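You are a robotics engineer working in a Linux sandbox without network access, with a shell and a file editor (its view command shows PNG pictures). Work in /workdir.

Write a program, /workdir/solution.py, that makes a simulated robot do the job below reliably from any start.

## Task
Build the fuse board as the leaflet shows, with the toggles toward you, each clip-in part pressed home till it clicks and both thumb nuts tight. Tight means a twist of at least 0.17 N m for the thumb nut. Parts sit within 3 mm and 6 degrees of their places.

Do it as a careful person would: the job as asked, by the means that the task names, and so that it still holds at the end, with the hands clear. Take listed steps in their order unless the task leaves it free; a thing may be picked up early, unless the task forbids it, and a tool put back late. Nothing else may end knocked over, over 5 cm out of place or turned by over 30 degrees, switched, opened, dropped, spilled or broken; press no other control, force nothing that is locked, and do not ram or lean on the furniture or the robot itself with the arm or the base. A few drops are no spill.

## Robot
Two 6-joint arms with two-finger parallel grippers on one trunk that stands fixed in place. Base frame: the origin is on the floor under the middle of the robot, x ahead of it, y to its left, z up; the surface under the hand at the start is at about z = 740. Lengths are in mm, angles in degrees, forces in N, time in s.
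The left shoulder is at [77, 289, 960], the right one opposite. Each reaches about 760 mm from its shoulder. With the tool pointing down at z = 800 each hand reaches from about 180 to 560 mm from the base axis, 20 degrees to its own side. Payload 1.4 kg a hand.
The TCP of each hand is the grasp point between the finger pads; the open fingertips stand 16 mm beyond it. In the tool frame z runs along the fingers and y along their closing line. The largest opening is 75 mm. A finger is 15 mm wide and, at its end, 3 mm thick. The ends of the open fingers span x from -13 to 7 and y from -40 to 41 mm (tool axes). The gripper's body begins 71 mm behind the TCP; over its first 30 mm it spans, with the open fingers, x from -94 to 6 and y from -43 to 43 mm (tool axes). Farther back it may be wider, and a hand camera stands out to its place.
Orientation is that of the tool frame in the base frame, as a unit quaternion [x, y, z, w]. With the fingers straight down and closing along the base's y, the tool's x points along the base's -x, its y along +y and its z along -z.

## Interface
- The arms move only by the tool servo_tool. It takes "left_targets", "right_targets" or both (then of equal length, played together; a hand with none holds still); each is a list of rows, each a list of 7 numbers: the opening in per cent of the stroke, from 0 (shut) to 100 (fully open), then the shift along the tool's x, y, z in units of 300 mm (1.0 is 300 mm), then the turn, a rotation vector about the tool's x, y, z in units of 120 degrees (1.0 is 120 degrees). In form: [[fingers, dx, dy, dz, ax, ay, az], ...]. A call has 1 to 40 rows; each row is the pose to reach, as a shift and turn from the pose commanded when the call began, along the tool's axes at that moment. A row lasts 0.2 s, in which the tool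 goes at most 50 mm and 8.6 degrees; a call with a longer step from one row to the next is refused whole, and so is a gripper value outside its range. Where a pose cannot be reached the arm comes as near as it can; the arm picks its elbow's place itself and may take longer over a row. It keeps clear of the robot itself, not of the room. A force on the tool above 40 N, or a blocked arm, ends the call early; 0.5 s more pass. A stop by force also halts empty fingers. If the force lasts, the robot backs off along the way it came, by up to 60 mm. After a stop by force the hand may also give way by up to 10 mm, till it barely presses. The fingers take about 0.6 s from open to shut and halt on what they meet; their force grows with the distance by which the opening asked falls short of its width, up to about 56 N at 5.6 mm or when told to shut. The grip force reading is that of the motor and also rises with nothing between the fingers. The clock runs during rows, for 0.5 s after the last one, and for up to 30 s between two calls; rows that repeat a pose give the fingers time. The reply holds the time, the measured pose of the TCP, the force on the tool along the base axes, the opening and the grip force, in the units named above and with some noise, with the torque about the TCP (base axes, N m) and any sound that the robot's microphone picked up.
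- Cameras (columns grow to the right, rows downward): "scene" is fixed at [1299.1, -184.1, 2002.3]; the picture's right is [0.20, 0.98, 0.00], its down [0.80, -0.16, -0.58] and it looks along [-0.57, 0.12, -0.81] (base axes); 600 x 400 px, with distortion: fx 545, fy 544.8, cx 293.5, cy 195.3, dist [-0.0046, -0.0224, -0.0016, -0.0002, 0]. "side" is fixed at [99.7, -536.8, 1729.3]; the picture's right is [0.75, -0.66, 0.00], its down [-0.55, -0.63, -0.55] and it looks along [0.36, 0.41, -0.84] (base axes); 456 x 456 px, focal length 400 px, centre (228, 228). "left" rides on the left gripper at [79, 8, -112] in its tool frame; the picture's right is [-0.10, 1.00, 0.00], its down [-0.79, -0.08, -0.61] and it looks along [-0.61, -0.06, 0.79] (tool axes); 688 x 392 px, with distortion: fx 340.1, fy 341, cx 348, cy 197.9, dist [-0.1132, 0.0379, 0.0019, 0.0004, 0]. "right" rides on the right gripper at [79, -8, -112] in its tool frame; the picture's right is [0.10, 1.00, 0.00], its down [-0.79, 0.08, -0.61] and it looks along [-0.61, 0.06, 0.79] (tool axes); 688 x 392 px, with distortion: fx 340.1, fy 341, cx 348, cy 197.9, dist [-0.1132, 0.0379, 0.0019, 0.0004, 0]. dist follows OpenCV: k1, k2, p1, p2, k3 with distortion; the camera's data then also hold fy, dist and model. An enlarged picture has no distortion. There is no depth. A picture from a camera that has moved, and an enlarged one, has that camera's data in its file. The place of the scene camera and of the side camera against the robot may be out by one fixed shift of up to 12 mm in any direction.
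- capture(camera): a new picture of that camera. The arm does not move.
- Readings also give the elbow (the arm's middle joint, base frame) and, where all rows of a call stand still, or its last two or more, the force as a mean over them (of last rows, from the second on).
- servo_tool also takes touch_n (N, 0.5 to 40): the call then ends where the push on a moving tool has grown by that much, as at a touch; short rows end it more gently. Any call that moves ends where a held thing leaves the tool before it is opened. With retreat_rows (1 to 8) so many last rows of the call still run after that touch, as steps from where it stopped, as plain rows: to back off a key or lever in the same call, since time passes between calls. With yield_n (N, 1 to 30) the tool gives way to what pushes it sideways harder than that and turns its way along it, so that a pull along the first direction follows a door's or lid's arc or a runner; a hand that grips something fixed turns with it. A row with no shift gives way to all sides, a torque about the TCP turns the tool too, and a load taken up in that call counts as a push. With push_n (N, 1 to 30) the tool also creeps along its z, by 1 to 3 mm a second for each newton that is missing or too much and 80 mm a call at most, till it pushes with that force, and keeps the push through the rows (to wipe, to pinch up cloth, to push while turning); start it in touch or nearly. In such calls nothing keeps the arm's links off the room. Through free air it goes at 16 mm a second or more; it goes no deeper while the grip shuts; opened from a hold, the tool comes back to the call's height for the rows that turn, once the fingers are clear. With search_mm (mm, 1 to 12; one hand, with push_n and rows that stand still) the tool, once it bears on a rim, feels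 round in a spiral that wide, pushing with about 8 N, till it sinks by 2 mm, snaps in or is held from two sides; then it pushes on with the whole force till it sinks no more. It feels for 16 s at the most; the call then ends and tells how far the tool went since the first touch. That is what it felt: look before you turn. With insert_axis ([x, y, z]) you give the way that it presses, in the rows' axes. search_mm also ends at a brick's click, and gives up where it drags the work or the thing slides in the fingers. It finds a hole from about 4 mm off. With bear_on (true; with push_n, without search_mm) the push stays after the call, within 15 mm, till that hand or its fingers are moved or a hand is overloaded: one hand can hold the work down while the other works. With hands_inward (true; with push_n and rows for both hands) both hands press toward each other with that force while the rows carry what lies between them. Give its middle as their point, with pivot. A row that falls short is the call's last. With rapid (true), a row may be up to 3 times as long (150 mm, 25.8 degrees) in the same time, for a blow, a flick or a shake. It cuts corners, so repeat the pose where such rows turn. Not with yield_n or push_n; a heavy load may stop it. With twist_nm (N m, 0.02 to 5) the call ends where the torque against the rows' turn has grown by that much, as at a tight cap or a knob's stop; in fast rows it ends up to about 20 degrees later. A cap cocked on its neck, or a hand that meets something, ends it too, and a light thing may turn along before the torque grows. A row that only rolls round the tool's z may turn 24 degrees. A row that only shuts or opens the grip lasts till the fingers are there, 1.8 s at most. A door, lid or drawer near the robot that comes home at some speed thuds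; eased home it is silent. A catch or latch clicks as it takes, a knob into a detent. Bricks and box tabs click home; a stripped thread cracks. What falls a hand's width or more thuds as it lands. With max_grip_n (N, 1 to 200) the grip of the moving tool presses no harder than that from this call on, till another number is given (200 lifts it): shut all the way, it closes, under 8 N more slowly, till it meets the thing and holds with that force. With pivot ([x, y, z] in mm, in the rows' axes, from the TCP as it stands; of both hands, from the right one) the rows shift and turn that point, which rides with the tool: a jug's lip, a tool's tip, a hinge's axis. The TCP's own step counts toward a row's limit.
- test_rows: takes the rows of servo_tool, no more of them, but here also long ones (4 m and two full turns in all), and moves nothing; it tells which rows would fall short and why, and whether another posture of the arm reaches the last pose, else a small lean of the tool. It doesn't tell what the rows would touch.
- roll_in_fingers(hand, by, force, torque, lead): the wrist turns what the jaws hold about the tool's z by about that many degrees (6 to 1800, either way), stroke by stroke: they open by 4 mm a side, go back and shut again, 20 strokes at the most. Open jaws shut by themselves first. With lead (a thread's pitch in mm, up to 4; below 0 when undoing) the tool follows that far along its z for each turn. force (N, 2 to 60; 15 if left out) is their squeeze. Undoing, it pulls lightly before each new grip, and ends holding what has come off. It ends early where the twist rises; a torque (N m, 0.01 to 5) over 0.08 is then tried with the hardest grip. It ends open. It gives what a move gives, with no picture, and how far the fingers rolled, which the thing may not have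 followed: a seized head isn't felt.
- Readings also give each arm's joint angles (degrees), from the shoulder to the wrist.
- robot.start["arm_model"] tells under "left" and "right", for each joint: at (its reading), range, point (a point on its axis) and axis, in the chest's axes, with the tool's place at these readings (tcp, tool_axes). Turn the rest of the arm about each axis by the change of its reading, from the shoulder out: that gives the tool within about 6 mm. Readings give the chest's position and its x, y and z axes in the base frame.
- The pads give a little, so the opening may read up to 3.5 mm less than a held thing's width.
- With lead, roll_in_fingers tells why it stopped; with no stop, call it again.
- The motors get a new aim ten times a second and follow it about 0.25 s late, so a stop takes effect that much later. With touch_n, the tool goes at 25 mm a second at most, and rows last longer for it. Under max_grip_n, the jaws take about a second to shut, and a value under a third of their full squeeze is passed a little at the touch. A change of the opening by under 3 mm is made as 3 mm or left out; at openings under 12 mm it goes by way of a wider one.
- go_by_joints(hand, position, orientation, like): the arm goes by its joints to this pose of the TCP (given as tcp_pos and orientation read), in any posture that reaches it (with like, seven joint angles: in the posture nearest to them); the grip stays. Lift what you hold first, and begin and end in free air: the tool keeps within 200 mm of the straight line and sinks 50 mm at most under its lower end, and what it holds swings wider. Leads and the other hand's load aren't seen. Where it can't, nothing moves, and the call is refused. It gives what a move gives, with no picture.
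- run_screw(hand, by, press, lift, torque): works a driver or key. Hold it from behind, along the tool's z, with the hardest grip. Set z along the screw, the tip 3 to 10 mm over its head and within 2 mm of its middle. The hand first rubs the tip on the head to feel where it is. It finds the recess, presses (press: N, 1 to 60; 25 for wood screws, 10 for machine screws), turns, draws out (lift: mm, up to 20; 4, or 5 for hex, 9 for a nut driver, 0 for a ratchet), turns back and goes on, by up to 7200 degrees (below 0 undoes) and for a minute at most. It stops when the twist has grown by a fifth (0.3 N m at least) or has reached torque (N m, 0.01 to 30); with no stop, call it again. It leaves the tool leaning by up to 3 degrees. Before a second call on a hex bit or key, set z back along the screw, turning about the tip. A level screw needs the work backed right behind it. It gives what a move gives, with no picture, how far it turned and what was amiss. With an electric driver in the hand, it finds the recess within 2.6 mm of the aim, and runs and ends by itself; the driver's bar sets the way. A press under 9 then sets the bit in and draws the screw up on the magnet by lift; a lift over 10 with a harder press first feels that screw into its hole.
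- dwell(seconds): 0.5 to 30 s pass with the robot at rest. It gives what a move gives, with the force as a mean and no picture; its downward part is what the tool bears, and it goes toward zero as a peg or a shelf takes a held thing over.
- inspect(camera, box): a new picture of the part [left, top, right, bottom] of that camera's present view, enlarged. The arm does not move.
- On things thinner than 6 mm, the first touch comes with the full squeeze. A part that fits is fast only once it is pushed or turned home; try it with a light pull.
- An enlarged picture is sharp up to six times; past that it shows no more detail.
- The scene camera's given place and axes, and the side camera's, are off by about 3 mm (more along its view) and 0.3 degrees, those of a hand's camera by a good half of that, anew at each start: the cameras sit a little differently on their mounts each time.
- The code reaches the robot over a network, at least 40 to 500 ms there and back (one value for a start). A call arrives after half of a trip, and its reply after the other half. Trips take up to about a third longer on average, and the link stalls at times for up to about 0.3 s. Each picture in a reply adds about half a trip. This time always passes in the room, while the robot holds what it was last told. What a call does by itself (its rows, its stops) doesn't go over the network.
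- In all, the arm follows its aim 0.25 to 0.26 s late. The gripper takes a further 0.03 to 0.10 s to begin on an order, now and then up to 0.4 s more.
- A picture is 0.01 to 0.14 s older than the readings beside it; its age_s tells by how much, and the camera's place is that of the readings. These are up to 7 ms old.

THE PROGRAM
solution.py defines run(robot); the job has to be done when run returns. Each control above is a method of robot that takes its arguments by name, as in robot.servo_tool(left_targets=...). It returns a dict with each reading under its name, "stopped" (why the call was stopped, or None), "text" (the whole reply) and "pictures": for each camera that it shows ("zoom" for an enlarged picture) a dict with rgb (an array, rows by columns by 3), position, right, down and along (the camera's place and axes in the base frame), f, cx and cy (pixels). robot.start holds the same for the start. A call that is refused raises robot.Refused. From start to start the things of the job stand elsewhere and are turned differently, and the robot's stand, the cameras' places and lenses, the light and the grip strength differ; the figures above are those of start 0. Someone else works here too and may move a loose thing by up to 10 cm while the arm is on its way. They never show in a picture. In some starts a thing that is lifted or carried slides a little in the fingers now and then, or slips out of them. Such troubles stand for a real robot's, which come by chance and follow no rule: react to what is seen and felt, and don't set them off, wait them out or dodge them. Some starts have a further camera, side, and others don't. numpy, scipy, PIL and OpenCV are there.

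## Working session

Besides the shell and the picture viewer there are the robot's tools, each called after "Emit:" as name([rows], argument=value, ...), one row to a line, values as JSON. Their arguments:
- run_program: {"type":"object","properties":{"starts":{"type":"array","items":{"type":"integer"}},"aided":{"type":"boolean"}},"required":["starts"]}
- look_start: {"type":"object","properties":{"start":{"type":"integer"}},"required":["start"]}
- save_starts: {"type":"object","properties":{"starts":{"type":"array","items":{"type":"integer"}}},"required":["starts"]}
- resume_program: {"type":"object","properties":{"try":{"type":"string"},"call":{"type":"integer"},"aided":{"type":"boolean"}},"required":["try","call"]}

Start 0 reads:
time_s: 0.0
left_tcp_pos: [314.4, 108.4, 987.9]
left_orientation: [0.008, 1.0, -0.012, 0.003]
left_ft_force: [0.1, 1.0, -0.7]
left_wrist_torque: [0.0, 0.02, -0.01]
left_width: 75.0
left_gripper_force: 0.0
left_joint angles: [32.3, 17.3, 0.0, 82.7, 78.9, 89.0, 31.4]
left_elbow: [143.0, 246.9, 1212.1]
right_tcp_pos: [255.3, -470.6, 983.2]
right_orientation: [0.007, 1.0, 0.0, -0.009]
right_ft_force: [0.7, 0.0, -0.2]
right_wrist_torque: [-0.01, -0.03, -0.02]
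right_width: 75.0
right_gripper_force: 0.2
right_joint angles: [-35.3, 5.5, 0.0, 98.3, 77.0, 90.6, -34.5]
right_elbow: [96.9, -326.0, 1223.0]
chest position: [0.0, -0.1, 960.0]
chest axes: [[1.0, 0.0004, 0.0], [-0.0004, 1.0, 0.0], [0.0, 0.0, 1.0]]
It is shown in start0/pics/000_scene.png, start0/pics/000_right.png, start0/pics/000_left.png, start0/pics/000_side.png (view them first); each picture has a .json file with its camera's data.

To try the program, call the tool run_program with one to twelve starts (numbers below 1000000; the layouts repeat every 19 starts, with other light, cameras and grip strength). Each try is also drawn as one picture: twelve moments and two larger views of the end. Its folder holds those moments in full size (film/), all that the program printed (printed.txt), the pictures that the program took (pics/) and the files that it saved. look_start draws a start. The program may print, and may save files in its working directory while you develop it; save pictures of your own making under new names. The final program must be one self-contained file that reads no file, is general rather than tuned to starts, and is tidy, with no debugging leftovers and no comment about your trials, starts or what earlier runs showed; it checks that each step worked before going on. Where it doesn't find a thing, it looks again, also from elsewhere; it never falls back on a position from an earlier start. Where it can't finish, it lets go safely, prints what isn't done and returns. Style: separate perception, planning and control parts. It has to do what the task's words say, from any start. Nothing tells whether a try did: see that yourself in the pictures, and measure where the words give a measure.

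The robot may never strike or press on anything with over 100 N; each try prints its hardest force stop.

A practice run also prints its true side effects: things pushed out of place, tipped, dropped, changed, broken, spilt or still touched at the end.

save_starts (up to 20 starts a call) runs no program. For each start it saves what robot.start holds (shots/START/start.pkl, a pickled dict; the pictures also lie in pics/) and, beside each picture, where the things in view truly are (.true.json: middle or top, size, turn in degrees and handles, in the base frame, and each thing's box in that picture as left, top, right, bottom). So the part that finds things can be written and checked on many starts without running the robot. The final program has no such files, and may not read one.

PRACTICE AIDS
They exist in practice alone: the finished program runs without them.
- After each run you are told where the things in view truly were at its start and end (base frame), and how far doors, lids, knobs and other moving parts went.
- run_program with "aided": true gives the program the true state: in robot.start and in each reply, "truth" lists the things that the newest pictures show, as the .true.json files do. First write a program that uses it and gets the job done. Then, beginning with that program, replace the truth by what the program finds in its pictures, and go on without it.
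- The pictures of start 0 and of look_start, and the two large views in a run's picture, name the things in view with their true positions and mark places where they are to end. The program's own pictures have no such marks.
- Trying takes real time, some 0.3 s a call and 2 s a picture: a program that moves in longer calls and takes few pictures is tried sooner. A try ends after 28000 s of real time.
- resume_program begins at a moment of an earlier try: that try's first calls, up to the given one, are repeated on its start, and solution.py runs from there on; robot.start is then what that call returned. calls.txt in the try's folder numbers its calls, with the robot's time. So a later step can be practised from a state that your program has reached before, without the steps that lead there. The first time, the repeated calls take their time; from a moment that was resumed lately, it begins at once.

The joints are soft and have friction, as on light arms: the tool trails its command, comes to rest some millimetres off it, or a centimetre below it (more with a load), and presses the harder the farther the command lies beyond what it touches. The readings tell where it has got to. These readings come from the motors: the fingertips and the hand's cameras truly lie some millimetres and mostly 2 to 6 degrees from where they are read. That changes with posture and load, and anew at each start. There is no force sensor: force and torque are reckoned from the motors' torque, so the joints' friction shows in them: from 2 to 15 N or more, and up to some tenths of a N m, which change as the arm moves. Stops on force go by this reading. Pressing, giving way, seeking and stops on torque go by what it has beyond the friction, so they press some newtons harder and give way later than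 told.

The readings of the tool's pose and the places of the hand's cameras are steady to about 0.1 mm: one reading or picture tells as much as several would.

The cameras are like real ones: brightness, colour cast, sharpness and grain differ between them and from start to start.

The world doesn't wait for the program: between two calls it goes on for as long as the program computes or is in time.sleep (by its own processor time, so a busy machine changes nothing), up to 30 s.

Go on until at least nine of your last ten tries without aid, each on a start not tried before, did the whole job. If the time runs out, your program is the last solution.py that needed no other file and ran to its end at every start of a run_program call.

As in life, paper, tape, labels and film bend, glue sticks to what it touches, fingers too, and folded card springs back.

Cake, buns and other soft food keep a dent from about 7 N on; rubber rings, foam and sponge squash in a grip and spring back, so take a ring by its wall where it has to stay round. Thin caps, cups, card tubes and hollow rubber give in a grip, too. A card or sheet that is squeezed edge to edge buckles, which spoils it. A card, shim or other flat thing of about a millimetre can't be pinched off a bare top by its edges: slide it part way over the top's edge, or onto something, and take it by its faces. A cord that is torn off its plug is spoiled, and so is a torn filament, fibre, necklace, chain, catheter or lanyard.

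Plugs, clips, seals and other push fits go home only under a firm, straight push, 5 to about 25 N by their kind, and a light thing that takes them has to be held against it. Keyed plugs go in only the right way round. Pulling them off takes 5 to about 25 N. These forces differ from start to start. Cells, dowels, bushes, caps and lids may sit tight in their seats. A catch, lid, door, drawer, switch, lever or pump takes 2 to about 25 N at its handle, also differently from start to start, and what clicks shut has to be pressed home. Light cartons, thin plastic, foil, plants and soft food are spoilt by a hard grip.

```bash
cd /workdir; ls -laR . | head -50; for f in start0/pics/*.json; do echo $f; cat $f; echo; done; nproc; free -g; python3 -c "import cv2, scipy, numpy; print(cv2.__version__, scipy.__version__, numpy.__version__)"; pip list 2>/dev/null
```

```text
.:
total 16
drwxr-xr-x  4 agent agent 4096 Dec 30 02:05 .
drwxr-xr-x 22 root  root  4096 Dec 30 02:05 ..
drwxr-xr-x  2 agent agent 4096 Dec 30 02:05 pics
drwxr-xr-x  3 agent agent 4096 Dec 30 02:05 start0

./pics:
total 8
drwxr-xr-x 2 agent agent 4096 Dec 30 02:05 .
drwxr-xr-x 4 agent agent 4096 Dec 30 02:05 ..

./start0:
total 12
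drwxr-xr-x 3 agent agent 4096 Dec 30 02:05 .
drwxr-xr-x 4 agent agent 4096 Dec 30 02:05 ..
drwxr-xr-x 2 agent agent 4096 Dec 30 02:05 pics

./start0/pics:
total 1476
drwxr-xr-x 2 agent agent   4096 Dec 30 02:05 .
drwxr-xr-x 3 agent agent   4096 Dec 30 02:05 ..
-rw-r--r-- 1 agent agent    275 Jan  1  1970 000_left.json
-rw-r--r-- 1 agent agent 428847 Jan  1  1970 000_left.png
-rw-r--r-- 1 agent agent    275 Jan  1  1970 000_right.json
-rw-r--r-- 1 agent agent 352532 Jan  1  1970 000_right.png
-rw-r--r-- 1 agent agent    278 Jan  1  1970 000_scene.json
-rw-r--r-- 1 agent agent 343933 Jan  1  1970 000_scene.png
-rw-r--r-- 1 agent agent    194 Jan  1  1970 000_side.json
-rw-r--r-- 1 agent agent 353876 Jan  1  1970 000_side.png
start0/pics/000_left.json
{"position": [234.7, 121.0, 1098.8], "right": [0.1106, 0.9935, -0.0251], "down": [0.7823, -0.0714, 0.6188], "along": [0.613, -0.0881, -0.7852], "f": 340.1, "cx": 348.0, "cy": 197.9, "fy": 341.0, "dist": [-0.1132, 0.0379, 0.0019, 0.0004, 0], "model": "radial", "age_s": 0.014}
start0/pics/000_right.json
{"position": [177.9, -477.8, 1096.5], "right": [-0.0865, 0.9962, 0.0007], "down": [0.7989, 0.0688, 0.5975], "along": [0.5952, 0.0522, -0.8019], "f": 340.1, "cx": 348.0, "cy": 197.9, "fy": 341.0, "dist": [-0.1132, 0.0379, 0.0019, 0.0004, 0], "model": "radial", "age_s": 0.022}
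start0/pics/000_scene.json
{"position": [1299.1, -184.1, 2002.3], "right": [0.1998, 0.9798, 0.0], "down": [0.7974, -0.1626, -0.5812], "along": [-0.5695, 0.1161, -0.8138], "f": 545.0, "cx": 293.5, "cy": 195.3, "fy": 544.8, "dist": [-0.0046, -0.0224, -0.0016, -0.0002, 0], "model": "radial", "age_s": 0.096}
start0/pics/000_side.json
{"position": [99.7, -536.8, 1729.3], "right": [0.7548, -0.656, 0.0], "down": [-0.5479, -0.6305, -0.5498], "along": [0.3607, 0.415, -0.8353], "f": 399.9, "cx": 228.0, "cy": 228.0, "age_s": 0.041}
2
               total        used        free      shared  buff/cache   available
Mem:               3           0           3           0           0           3
Swap:              0           0           0
4.12.0 1.16.1 2.3.5
```

View /workdir/start0/pics/000_scene.png

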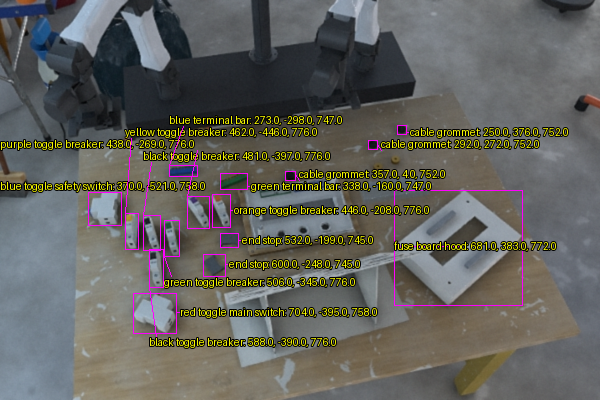

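View /workdir/start0/pics/000_right.png

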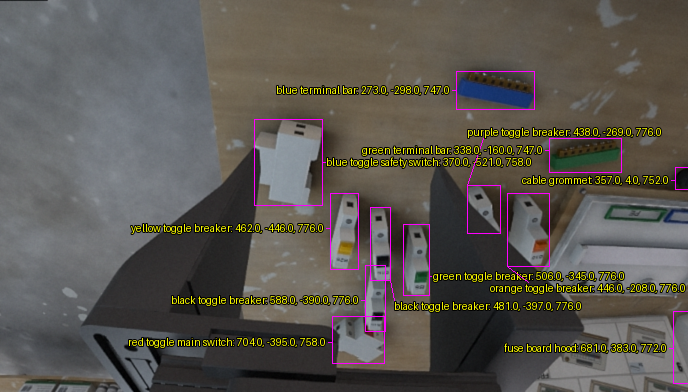

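View /workdir/start0/pics/000_left.png

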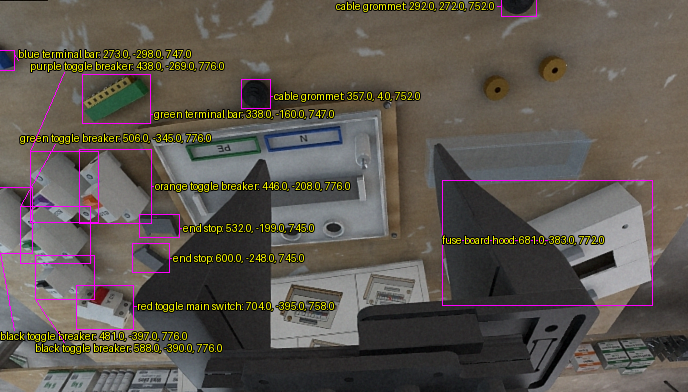

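View /workdir/start0/pics/000_side.png

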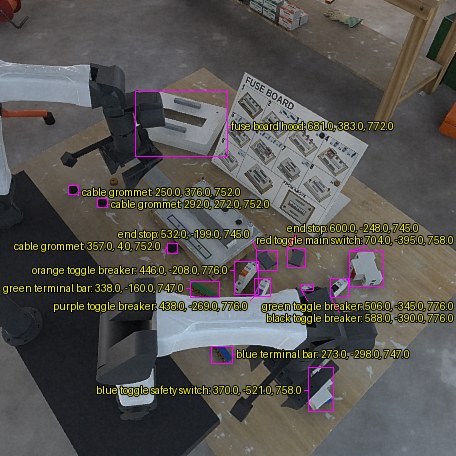

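Emit:
save_starts(starts=[0,1,2,3,4,5,6,7,8,9,10,11,12,13,14,15,16,17,18])

```text
shots/0: start.pkl, pics/000_scene.true.json, pics/000_right.true.json, pics/000_left.true.json, pics/000_side.true.json
shots/1: start.pkl, pics/000_scene.true.json, pics/000_right.true.json, pics/000_left.true.json, pics/000_side.true.json
shots/2: start.pkl, pics/000_scene.true.json, pics/000_right.true.json, pics/000_left.true.json, pics/000_side.true.json
shots/3: start.pkl, pics/000_scene.true.json, pics/000_right.true.json, pics/000_left.true.json, pics/000_side.true.json
shots/4: start.pkl, pics/000_scene.true.json, pics/000_right.true.json, pics/000_left.true.json, pics/000_side.true.json
shots/5: start.pkl, pics/000_scene.true.json, pics/000_right.true.json, pics/000_left.true.json, pics/000_side.true.json
shots/6: start.pkl, pics/000_scene.true.json, pics/000_right.true.json, pics/000_left.true.json, pics/000_side.true.json
shots/7: start.pkl, pics/000_scene.true.json, pics/000_right.true.json, pics/000_left.true.json, pics/000_side.true.json
shots/8: start.pkl, pics/000_scene.true.json, pics/000_right.true.json, pics/000_left.true.json, pics/000_side.true.json
shots/9: start.pkl, pics/000_scene.true.json, pics/000_right.true.json, pics/000_left.true.json, pics/000_side.true.json
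shots/10: start.pkl, pics/000_scene.true.json, pics/000_right.true.json, pics/000_left.true.json, pics/000_side.true.json
shots/11: start.pkl, pics/000_scene.true.json, pics/000_right.true.json, pics/000_left.true.json, pics/000_side.true.json
shots/12: start.pkl, pics/000_scene.true.json, pics/000_right.true.json, pics/000_left.true.json, pics/000_side.true.json
shots/13: start.pkl, pics/000_scene.true.json, pics/000_right.true.json, pics/000_left.true.json, pics/000_side.true.json
shots/14: start.pkl, pics/000_scene.true.json, pics/000_right.true.json, pics/000_left.true.json, pics/000_side.true.json
shots/15: start.pkl, pics/000_scene.true.json, pics/000_right.true.json, pics/000_left.true.json, pics/000_side.true.json
shots/16: start.pkl, pics/000_scene.true.json, pics/000_right.true.json, pics/000_left.true.json, pics/000_side.true.json
shots/17: start.pkl, pics/000_scene.true.json, pics/000_right.true.json, pics/000_left.true.json, pics/000_side.true.json
shots/18: start.pkl, pics/000_scene.true.json, pics/000_right.true.json, pics/000_left.true.json, pics/000_side.true.json
```

```bash
cd /workdir; ls -R shots/0; cat shots/0/pics/000_scene.true.json; echo; python3 -c "
import pickle
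d=pickle.load(open('shots/0/start.pkl','rb'))
for k,v in d.items():
    if k=='pictures':
        for c,p in v.items(): print(c,{a:(b if a!='rgb' else b.shape) for a,b in p.items()})
    else: print(k,repr(v))
"
```

```text
shots/0:
pics
start.pkl

shots/0/pics:
000_left.json
000_left.png
000_left.true.json
000_right.json
000_right.png
000_right.true.json
000_scene.json
000_scene.png
000_scene.true.json
000_side.json
000_side.png
000_side.true.json
{"time_s": 0.0, "things": [{"name": "fuse board hood", "centre": [681.0, 383.0, 772.0], "size": [270.0, 190.0, 64.0], "yaw": -62.0, "tilt": 0, "foot_top_z": [740.0, 804.0], "box": [394, 190, 522, 305]}, {"name": "red toggle main switch", "centre": [704.0, -395.0, 758.0], "size": [36.0, 84.0, 73.0], "yaw": 148.0, "tilt": 90, "foot_top_z": [740.0, 776.0], "box": [133, 293, 176, 333]}, {"name": "blue toggle safety switch", "centre": [370.0, -521.0, 758.0], "size": [36.0, 84.0, 73.0], "yaw": -96.0, "tilt": 90, "foot_top_z": [740.0, 776.0], "box": [88, 192, 121, 225]}, {"name": "green toggle breaker", "centre": [506.0, -345.0, 776.0], "size": [18.0, 84.0, 73.0], "yaw": -84.0, "tilt": 0, "foot_top_z": [740.0, 813.0], "box": [164, 220, 179, 256]}, {"name": "orange toggle breaker", "centre": [446.0, -208.0, 776.0], "size": [18.0, 84.0, 73.0], "yaw": -77.0, "tilt": 0, "foot_top_z": [740.0, 813.0], "box": [212, 194, 230, 227]}, {"name": "black toggle breaker", "centre": [481.0, -397.0, 776.0], "size": [18.0, 84.0, 73.0], "yaw": -81.0, "tilt": 0, "foot_top_z": [740.0, 813.0], "box": [143, 215, 160, 250]}, {"name": "black toggle breaker", "centre": [588.0, -390.0, 776.0], "size": [18.0, 84.0, 73.0], "yaw": -90.0, "tilt": 0, "foot_top_z": [740.0, 813.0], "box": [149, 249, 163, 287]}, {"name": "purple toggle breaker", "centre": [438.0, -269.0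, 776.0], "size": [18.0, 84.0, 73.0], "yaw": -67.0, "tilt": 0, "foot_top_z": [740.0, 813.0], "box": [187, 196, 209, 228]}, {"name": "yellow toggle breaker", "centre": [462.0, -446.0, 776.0], "size": [18.0, 84.0, 73.0], "yaw": -97.0, "tilt": 0, "foot_top_z": [740.0, 813.0], "box": [125, 213, 138, 249]}, {"name": "end stop", "centre": [600.0, -248.0, 745.0], "size": [10.0, 48.0, 36.0], "yaw": -64.0, "tilt": 90, "foot_top_z": [740.0, 750.0], "box": [203, 254, 225, 276]}, {"name": "end stop", "centre": [532.0, -199.0, 745.0], "size": [10.0, 48.0, 36.0], "yaw": 172.0, "tilt": 90, "foot_top_z": [740.0, 750.0], "box": [220, 233, 238, 247]}, {"name": "blue terminal bar", "centre": [273.0, -298.0, 747.0], "size": [80.0, 14.0, 24.0], "yaw": -94.0, "tilt": 90, "foot_top_z": [740.0, 754.0], "box": [169, 165, 197, 176]}, {"name": "green terminal bar", "centre": [338.0, -160.0, 747.0], "size": [80.0, 14.0, 24.0], "yaw": -74.0, "tilt": 90, "foot_top_z": [740.0, 754.0], "box": [220, 173, 247, 189]}, {"name": "cable grommet", "centre": [292.0, 272.0, 752.0], "size": [28.0, 28.0, 25.0], "yaw": 15.0, "tilt": 0, "foot_top_z": [740.0, 765.0], "box": [368, 140, 377, 149]}, {"name": "cable grommet", "centre": [250.0, 376.0, 752.0], "size": [28.0, 28.0, 25.0], "yaw": 55.0, "tilt": 0, "foot_top_z": [740.0, 765.0], "box": [397, 125, 406, 134]}, {"name": "cable grommet", "centre": [357.0, 4.0, 752.0], "size": [28.0, 28.0, 25.0], "yaw": 35.0, "tilt": 0, "foot_top_z": [740.0, 765.0], "box": [285, 171, 295, 180]}]}
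stopped None
text 'time_s: 0.0\nleft_tcp_pos: [314.4, 108.4, 987.9]\nleft_orientation: [0.008, 1.0, -0.012, 0.003]\nleft_ft_force: [0.1, 1.0, -0.7]\nleft_wrist_torque: [0.0, 0.02, -0.01]\nleft_width: 75.0\nleft_gripper_force: 0.0\nleft_joint angles: [32.3, 17.3, 0.0, 82.7, 78.9, 89.0, 31.4]\nleft_elbow: [143.0, 246.9, 1212.1]\nright_tcp_pos: [255.3, -470.6, 983.2]\nright_orientation: [0.007, 1.0, 0.0, -0.009]\nright_ft_force: [0.7, 0.0, -0.2]\nright_wrist_torque: [-0.01, -0.03, -0.02]\nright_width: 75.0\nright_gripper_force: 0.2\nright_joint angles: [-35.3, 5.5, 0.0, 98.3, 77.0, 90.6, -34.5]\nright_elbow: [96.9, -326.0, 1223.0]\nchest position: [0.0, -0.1, 960.0]\nchest axes: [[1.0, 0.0004, 0.0], [-0.0004, 1.0, 0.0], [0.0, 0.0, 1.0]]'
time_s 0.0
left_tcp_pos [314.4, 108.4, 987.9]
left_orientation [0.008, 1.0, -0.012, 0.003]
left_ft_force [0.1, 1.0, -0.7]
left_wrist_torque [0.0, 0.02, -0.01]
left_width 75.0
left_gripper_force 0.0
left_joint angles [32.3, 17.3, 0.0, 82.7, 78.9, 89.0, 31.4]
left_elbow [143.0, 246.9, 1212.1]
right_tcp_pos [255.3, -470.6, 983.2]
right_orientation [0.007, 1.0, 0.0, -0.009]
right_ft_force [0.7, 0.0, -0.2]
right_wrist_torque [-0.01, -0.03, -0.02]
right_width 75.0
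right_gripper_force 0.2
right_joint angles [-35.3, 5.5, 0.0, 98.3, 77.0, 90.6, -34.5]
right_elbow [96.9, -326.0, 1223.0]
chest position [0.0, -0.1, 960.0]
chest axes [[1.0, 0.0004, 0.0], [-0.0004, 1.0, 0.0], [0.0, 0.0, 1.0]]
scene {'position': array([1299.1, -184.1, 2002.3]), 'right': array([0.1998, 0.9798, 0.    ]), 'down': array([ 0.7974, -0.1626, -0.5812]), 'along': array([-0.5695,  0.1161, -0.8138]), 'f': 545.0, 'cx': 293.5, 'cy': 195.3, 'fy': 544.8, 'dist': array([-0.0046, -0.0224, -0.0016, -0.0002,  0.    ]), 'model': 'radial', 'age_s': 0.096, 'rgb': (400, 600, 3)}
right {'position': array([ 177.9, -477.8, 1096.5]), 'right': array([-8.650e-02,  9.962e-01,  7.000e-04]), 'down': array([0.7989, 0.0688, 0.5975]), 'along': array([ 0.5952,  0.0522, -0.8019]), 'f': 340.1, 'cx': 348.0, 'cy': 197.9, 'fy': 341.0, 'dist': array([-0.1132,  0.0379,  0.0019,  0.0004,  0.    ]), 'model': 'radial', 'age_s': 0.022, 'rgb': (392, 688, 3)}
left {'position': array([ 234.7,  121. , 1098.8]), 'right': array([ 0.1106,  0.9935, -0.0251]), 'down': array([ 0.7823, -0.0714,  0.6188]), 'along': array([ 0.613 , -0.0881, -0.7852]), 'f': 340.1, 'cx': 348.0, 'cy': 197.9, 'fy': 341.0, 'dist': array([-0.1132,  0.0379,  0.0019,  0.0004,  0.    ]), 'model': 'radial', 'age_s': 0.014, 'rgb': (392, 688, 3)}
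side {'position': array([  99.7, -536.8, 1729.3]), 'right': array([ 0.7548, -0.656 ,  0.    ]), 'down': array([-0.5479, -0.6305, -0.5498]), 'along': array([ 0.3607,  0.415 , -0.8353]), 'f': 399.9, 'cx': 228.0, 'cy': 228.0, 'age_s': 0.041, 'rgb': (456, 456, 3)}
arm_model {'left': {'at': [32.34, 17.35, 0.0, 82.67, 78.87, 88.99, 31.45], 'range': [[-148.0, 173.0], [-88.0, 118.0], [0.0, 0.0], [2.0, 175.0], [-88.0, 88.0], [2.0, 178.0], [-118.0, 118.0]], 'point': [[60.0, 300.0, -40.9], [76.9, 289.3, 0.0], [76.9, 289.3, 0.0], [143.4, 247.2, 252.0], [356.0, 112.5, 268.5], [390.6, 90.6, 195.2], [357.5, 110.9, 159.2]], 'axis': [[0.0, 0.0, -1.0], [0.535, 0.8449, 0.0], [0.0, 0.0, 0.0], [0.535, 0.8449, 0.0], [0.535, 0.8449, 0.0], [0.8447, -0.5349, 0.0193], [-0.0069, 0.0253, 0.9997]], 'slides': [False, False, False, False, False, False, False], 'tcp': [314.4, 108.3, 27.9], 'tool_axes': [[-0.9999, 0.0157, -0.0073], [0.0159, 0.9996, -0.0252], [0.0069, -0.0253, -0.9997]]}, 'right': {'at': [-35.31, 5.5, 0.0, 98.3, 77.0, 90.57, -34.52], 'range': [[-148.0, 173.0], [-88.0, 118.0], [0.0, 0.0], [2.0, 175.0], [-88.0, 88.0], [2.0, 178.0], [-118.0, 118.0]], 'point': [[60.0, -300.0, -40.9], [76.3, -311.5, 0.0], [76.3, -311.5, 0.0], [97.0, -326.2, 262.8], [302.8, -472.0, 262.6], [334.2, -494.2, 188.1], [301.4, -471.4, 153.3]], 'axis': [[0.0, 0.0, 1.0], [0.578, 0.816, 0.0], [0.0, 0.0, 0.0], [0.578, 0.816, 0.0], [0.578, 0.816, 0.0], [-0.816, 0.5779, 0.0139], [-0.0171, -0.0001, -0.9999]], 'slides': [False, False, False, False, False, False, False], 'tcp': [255.1, -470.8, 23.1], 'tool_axes': [[-0.9998, 0.0137, 0.0171], [0.0137, 0.9999, -0.0004], [-0.0171, -0.0001, -0.9999]]}}
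```

```bash
cd /workdir; mkdir -p dev; python3 -c "
import cv2, numpy as np
ims=[cv2.imread(f'shots/{i}/pics/000_scene.png') for i in range(19)]
for k in range(4):
    s=ims[k*6:k*6+6]
    while len(s)<6: s.append(np.zeros_like(ims[0]))
    cv2.imwrite(f'dev/scenes{k}.png',np.vstack([np.hstack(s[:3]),np.hstack(s[3:])]))
"
cat > solution.py <<'E'
import numpy as np
def run(robot):
    print(list(robot.start['pictures']))
    r=robot.inspect(camera='side', box=[215,65,365,235]); print(r['text']); print({k:(v if k!='rgb' else v.shape) for k,v in r['pictures']['zoom'].items()})
    r=robot.inspect(camera='side', box=[220,70,300,150])
    r=robot.inspect(camera='side', box=[280,100,360,180])
    r=robot.inspect(camera='side', box=[215,120,295,200])
    r=robot.inspect(camera='side', box=[265,155,345,235])
    r=robot.inspect(camera='scene', box=[230,170,370,270]); print({k:(v if k!='rgb' else v.shape) for k,v in r['pictures']['zoom'].items()})
    r=robot.inspect(camera='scene', box=[80,150,250,340]); print({k:(v if k!='rgb' else v.shape) for k,v in r['pictures']['zoom'].items()})
    r=robot.inspect(camera='scene', box=[350,110,530,310])
    r=robot.inspect(camera='left', box=[150,100,400,250]); print({k:(v if k!='rgb' else v.shape) for k,v in r['pictures']['zoom'].items()})
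    r=robot.inspect(camera='left', box=[400,40,680,300])
    r=robot.inspect(camera='right', box=[250,110,450,330])
    print(r['text'])
E
```

```text
(no output)
```

Emit:
run_program(starts=[0], aided=true)

```text
start 0: the program ran to its end; ended at 1 s after 11 calls; force stops 0; side effects: none; picture: runs/002_start0/film.png
truly, at the start (base frame, mm): fuse board hood middle [681.0, 383.0, 772.0], turned -62.0 degrees; red toggle main switch middle [704.0, -395.0, 758.0], turned 148.0 degrees; blue toggle safety switch middle [370.0, -521.0, 758.0], turned -96.0 degrees; green toggle breaker middle [506.0, -345.0, 776.0], turned -84.0 degrees; orange toggle breaker middle [446.0, -208.0, 776.0], turned -77.0 degrees; black toggle breaker middle [481.0, -397.0, 776.0], turned -81.0 degrees; black toggle breaker middle [588.0, -390.0, 776.0], turned -90.0 degrees; purple toggle breaker middle [438.0, -269.0, 776.0], turned -67.0 degrees; yellow toggle breaker middle [462.0, -446.0, 776.0], turned -97.0 degrees; end stop middle [600.0, -248.0, 745.0], turned -64.0 degrees; end stop middle [532.0, -199.0, 745.0], turned 172.0 degrees; blue terminal bar middle [273.0, -298.0, 747.0], turned -94.0 degrees; green terminal bar middle [338.0, -160.0, 747.0], turned -74.0 degrees; cable grommet middle [292.0, 272.0, 752.0], turned 15.0 degrees; cable grommet middle [250.0, 376.0, 752.0], turned 55.0 degrees; cable grommet middle [357.0, 4.0, 752.0], turned 35.0 degrees
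truly, at the end (base frame, mm): fuse board hood middle [681.0, 383.0, 772.0], turned -62.0 degrees; red toggle main switch middle [704.0, -395.0, 758.0], turned 148.0 degrees; blue toggle safety switch middle [370.0, -521.0, 758.0], turned -96.0 degrees; green toggle breaker middle [506.0, -345.0, 776.0], turned -84.0 degrees; orange toggle breaker middle [446.0, -208.0, 776.0], turned -77.0 degrees; black toggle breaker middle [481.0, -397.0, 776.0], turned -81.0 degrees; black toggle breaker middle [588.0, -390.0, 776.0], turned -90.0 degrees; purple toggle breaker middle [438.0, -269.0, 776.0], turned -67.0 degrees; yellow toggle breaker middle [462.0, -446.0, 776.0], turned -97.0 degrees; end stop middle [600.0, -248.0, 745.0], turned -64.0 degrees; end stop middle [532.0, -199.0, 745.0], turned 172.0 degrees; blue terminal bar middle [273.0, -298.0, 747.0], turned -94.0 degrees; green terminal bar middle [338.0, -160.0, 747.0], turned -74.0 degrees; cable grommet middle [292.0, 272.0, 752.0], turned 15.0 degrees; cable grommet middle [250.0, 376.0, 752.0], turned 55.0 degrees; cable grommet middle [357.0, 4.0, 752.0], turned 35.0 degrees
['scene', 'right', 'left', 'side']
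2.68 times; it has an f, cx and cy of its own
{'position': array([  99.7, -536.8, 1729.3]), 'right': array([ 0.7548, -0.656 ,  0.    ]), 'down': array([-0.5479, -0.6305, -0.5498]), 'along': array([ 0.3607,  0.415 , -0.8353]), 'f': 1072.6, 'cx': 61.7, 'cy': 437.2, 'age_s': 0.101, 'rgb': (456, 456, 3)}
{'position': array([1299.1, -184.1, 2002.3]), 'right': array([0.1998, 0.9798, 0.    ]), 'down': array([ 0.7974, -0.1626, -0.5812]), 'along': array([-0.5695,  0.1161, -0.8138]), 'f': 2154.4, 'cx': 274.0, 'cy': 99.8, 'age_s': 0.053, 'rgb': (396, 600, 3)}
{'position': array([1299.1, -184.1, 2002.3]), 'right': array([0.1998, 0.9798, 0.    ]), 'down': array([ 0.7974, -0.1626, -0.5812]), 'along': array([-0.5695,  0.1161, -0.8138]), 'f': 1131.3, 'cx': 567.3, 'cy': 93.9, 'age_s': 0.077, 'rgb': (396, 600, 3)}
{'position': array([ 234.7,  120.8, 1098.8]), 'right': array([ 0.1114,  0.9934, -0.0258]), 'down': array([ 0.7821, -0.0716,  0.619 ]), 'along': array([ 0.6131, -0.0891, -0.785 ]), 'f': 844.8, 'cx': 536.3, 'cy': 255.0, 'age_s': 0.041, 'rgb': (389, 688, 3)}
1.73 times; it has an f, cx and cy of its own
```

```bash
cd /workdir; ls -R runs; cat runs/002_start0/calls.txt
```

```text
runs:
002_start0

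runs/002_start0:
calls.txt
film
film.png
pics
printed.txt
solution.py

runs/002_start0/film:
00_0s.png
01_0s.png
02_0s.png
03_0s.png
04_0s.png
05_0s.png
06_1s.png
07_1s.png
08_1s.png
09_1s.png
10_1s.png
11_1s.png

runs/002_start0/pics:
000_left.json
000_left.png
000_right.json
000_right.png
000_scene.json
000_scene.png
000_side.json
000_side.png
001_zoom.json
001_zoom.png
002_zoom.json
002_zoom.png
003_zoom.json
003_zoom.png
004_zoom.json
004_zoom.png
005_zoom.json
005_zoom.png
006_zoom.json
006_zoom.png
007_zoom.json
007_zoom.png
008_zoom.json
008_zoom.png
009_zoom.json
009_zoom.png
010_zoom.json
010_zoom.png
011_zoom.json
011_zoom.png
1 0.1 s inspect
2 0.1 s inspect
3 0.2 s inspect
4 0.3 s inspect
5 0.4 s inspect
6 0.5 s inspect
7 0.6 s inspect
8 0.7 s inspect
9 0.8 s inspect
10 0.8 s inspect
11 0.9 s inspect
```

View /workdir/runs/002_start0/film.png

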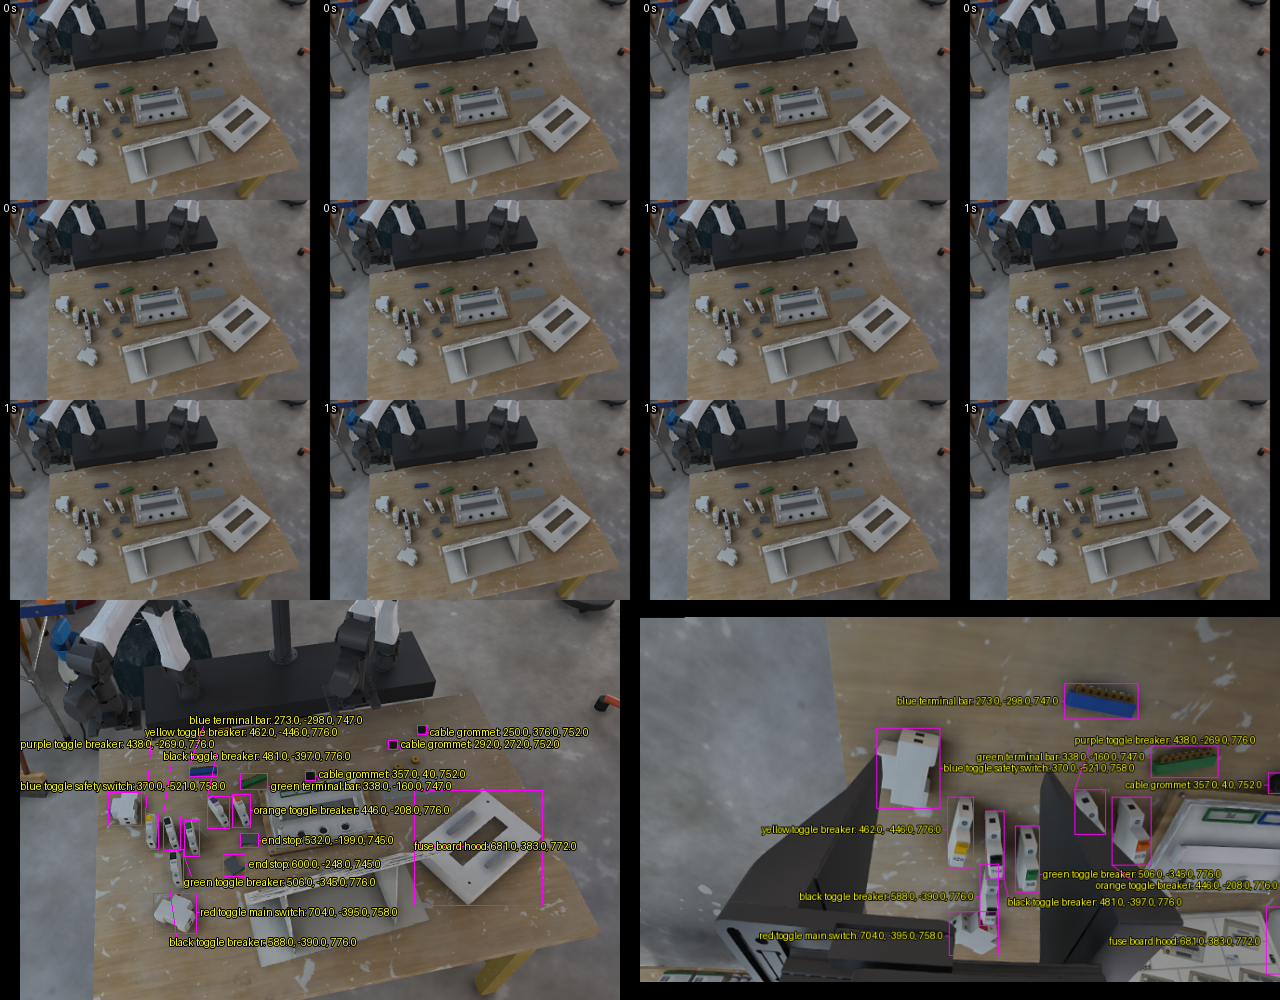

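View /workdir/dev/scenes0.png

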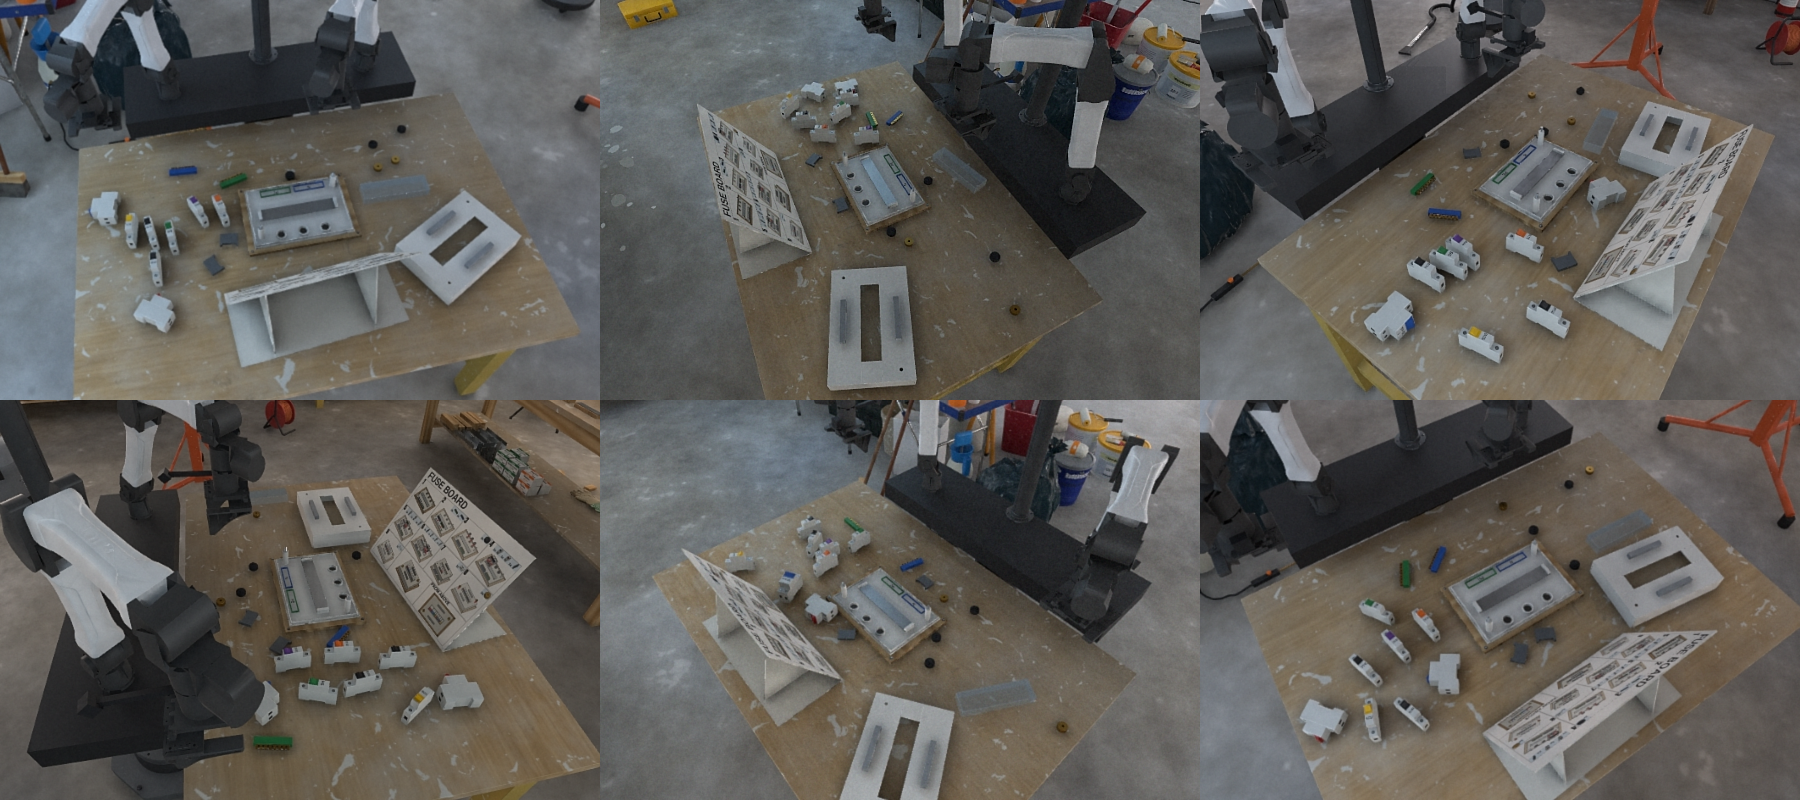

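```bash
cd /workdir; python3 -c "
import cv2, numpy as np
P='runs/002_start0/pics/'
ims=[cv2.imread(P+'%03d_zoom.png'%i) for i in range(2,6)]
cv2.imwrite('dev/a.png',cv2.resize(np.vstack([np.hstack(ims[:2]),np.hstack(ims[2:])]),None,fx=1.4,fy=1.4,interpolation=cv2.INTER_CUBIC))
ims=[cv2.resize(cv2.imread(P+'%03d_zoom.png'%i),(688,392)) for i in range(6,12)]
cv2.imwrite('dev/b.png',np.vstack([np.hstack(ims[:2]),np.hstack(ims[2:4]),np.hstack(ims[4:])]))
"
```

```text
(no output)
```

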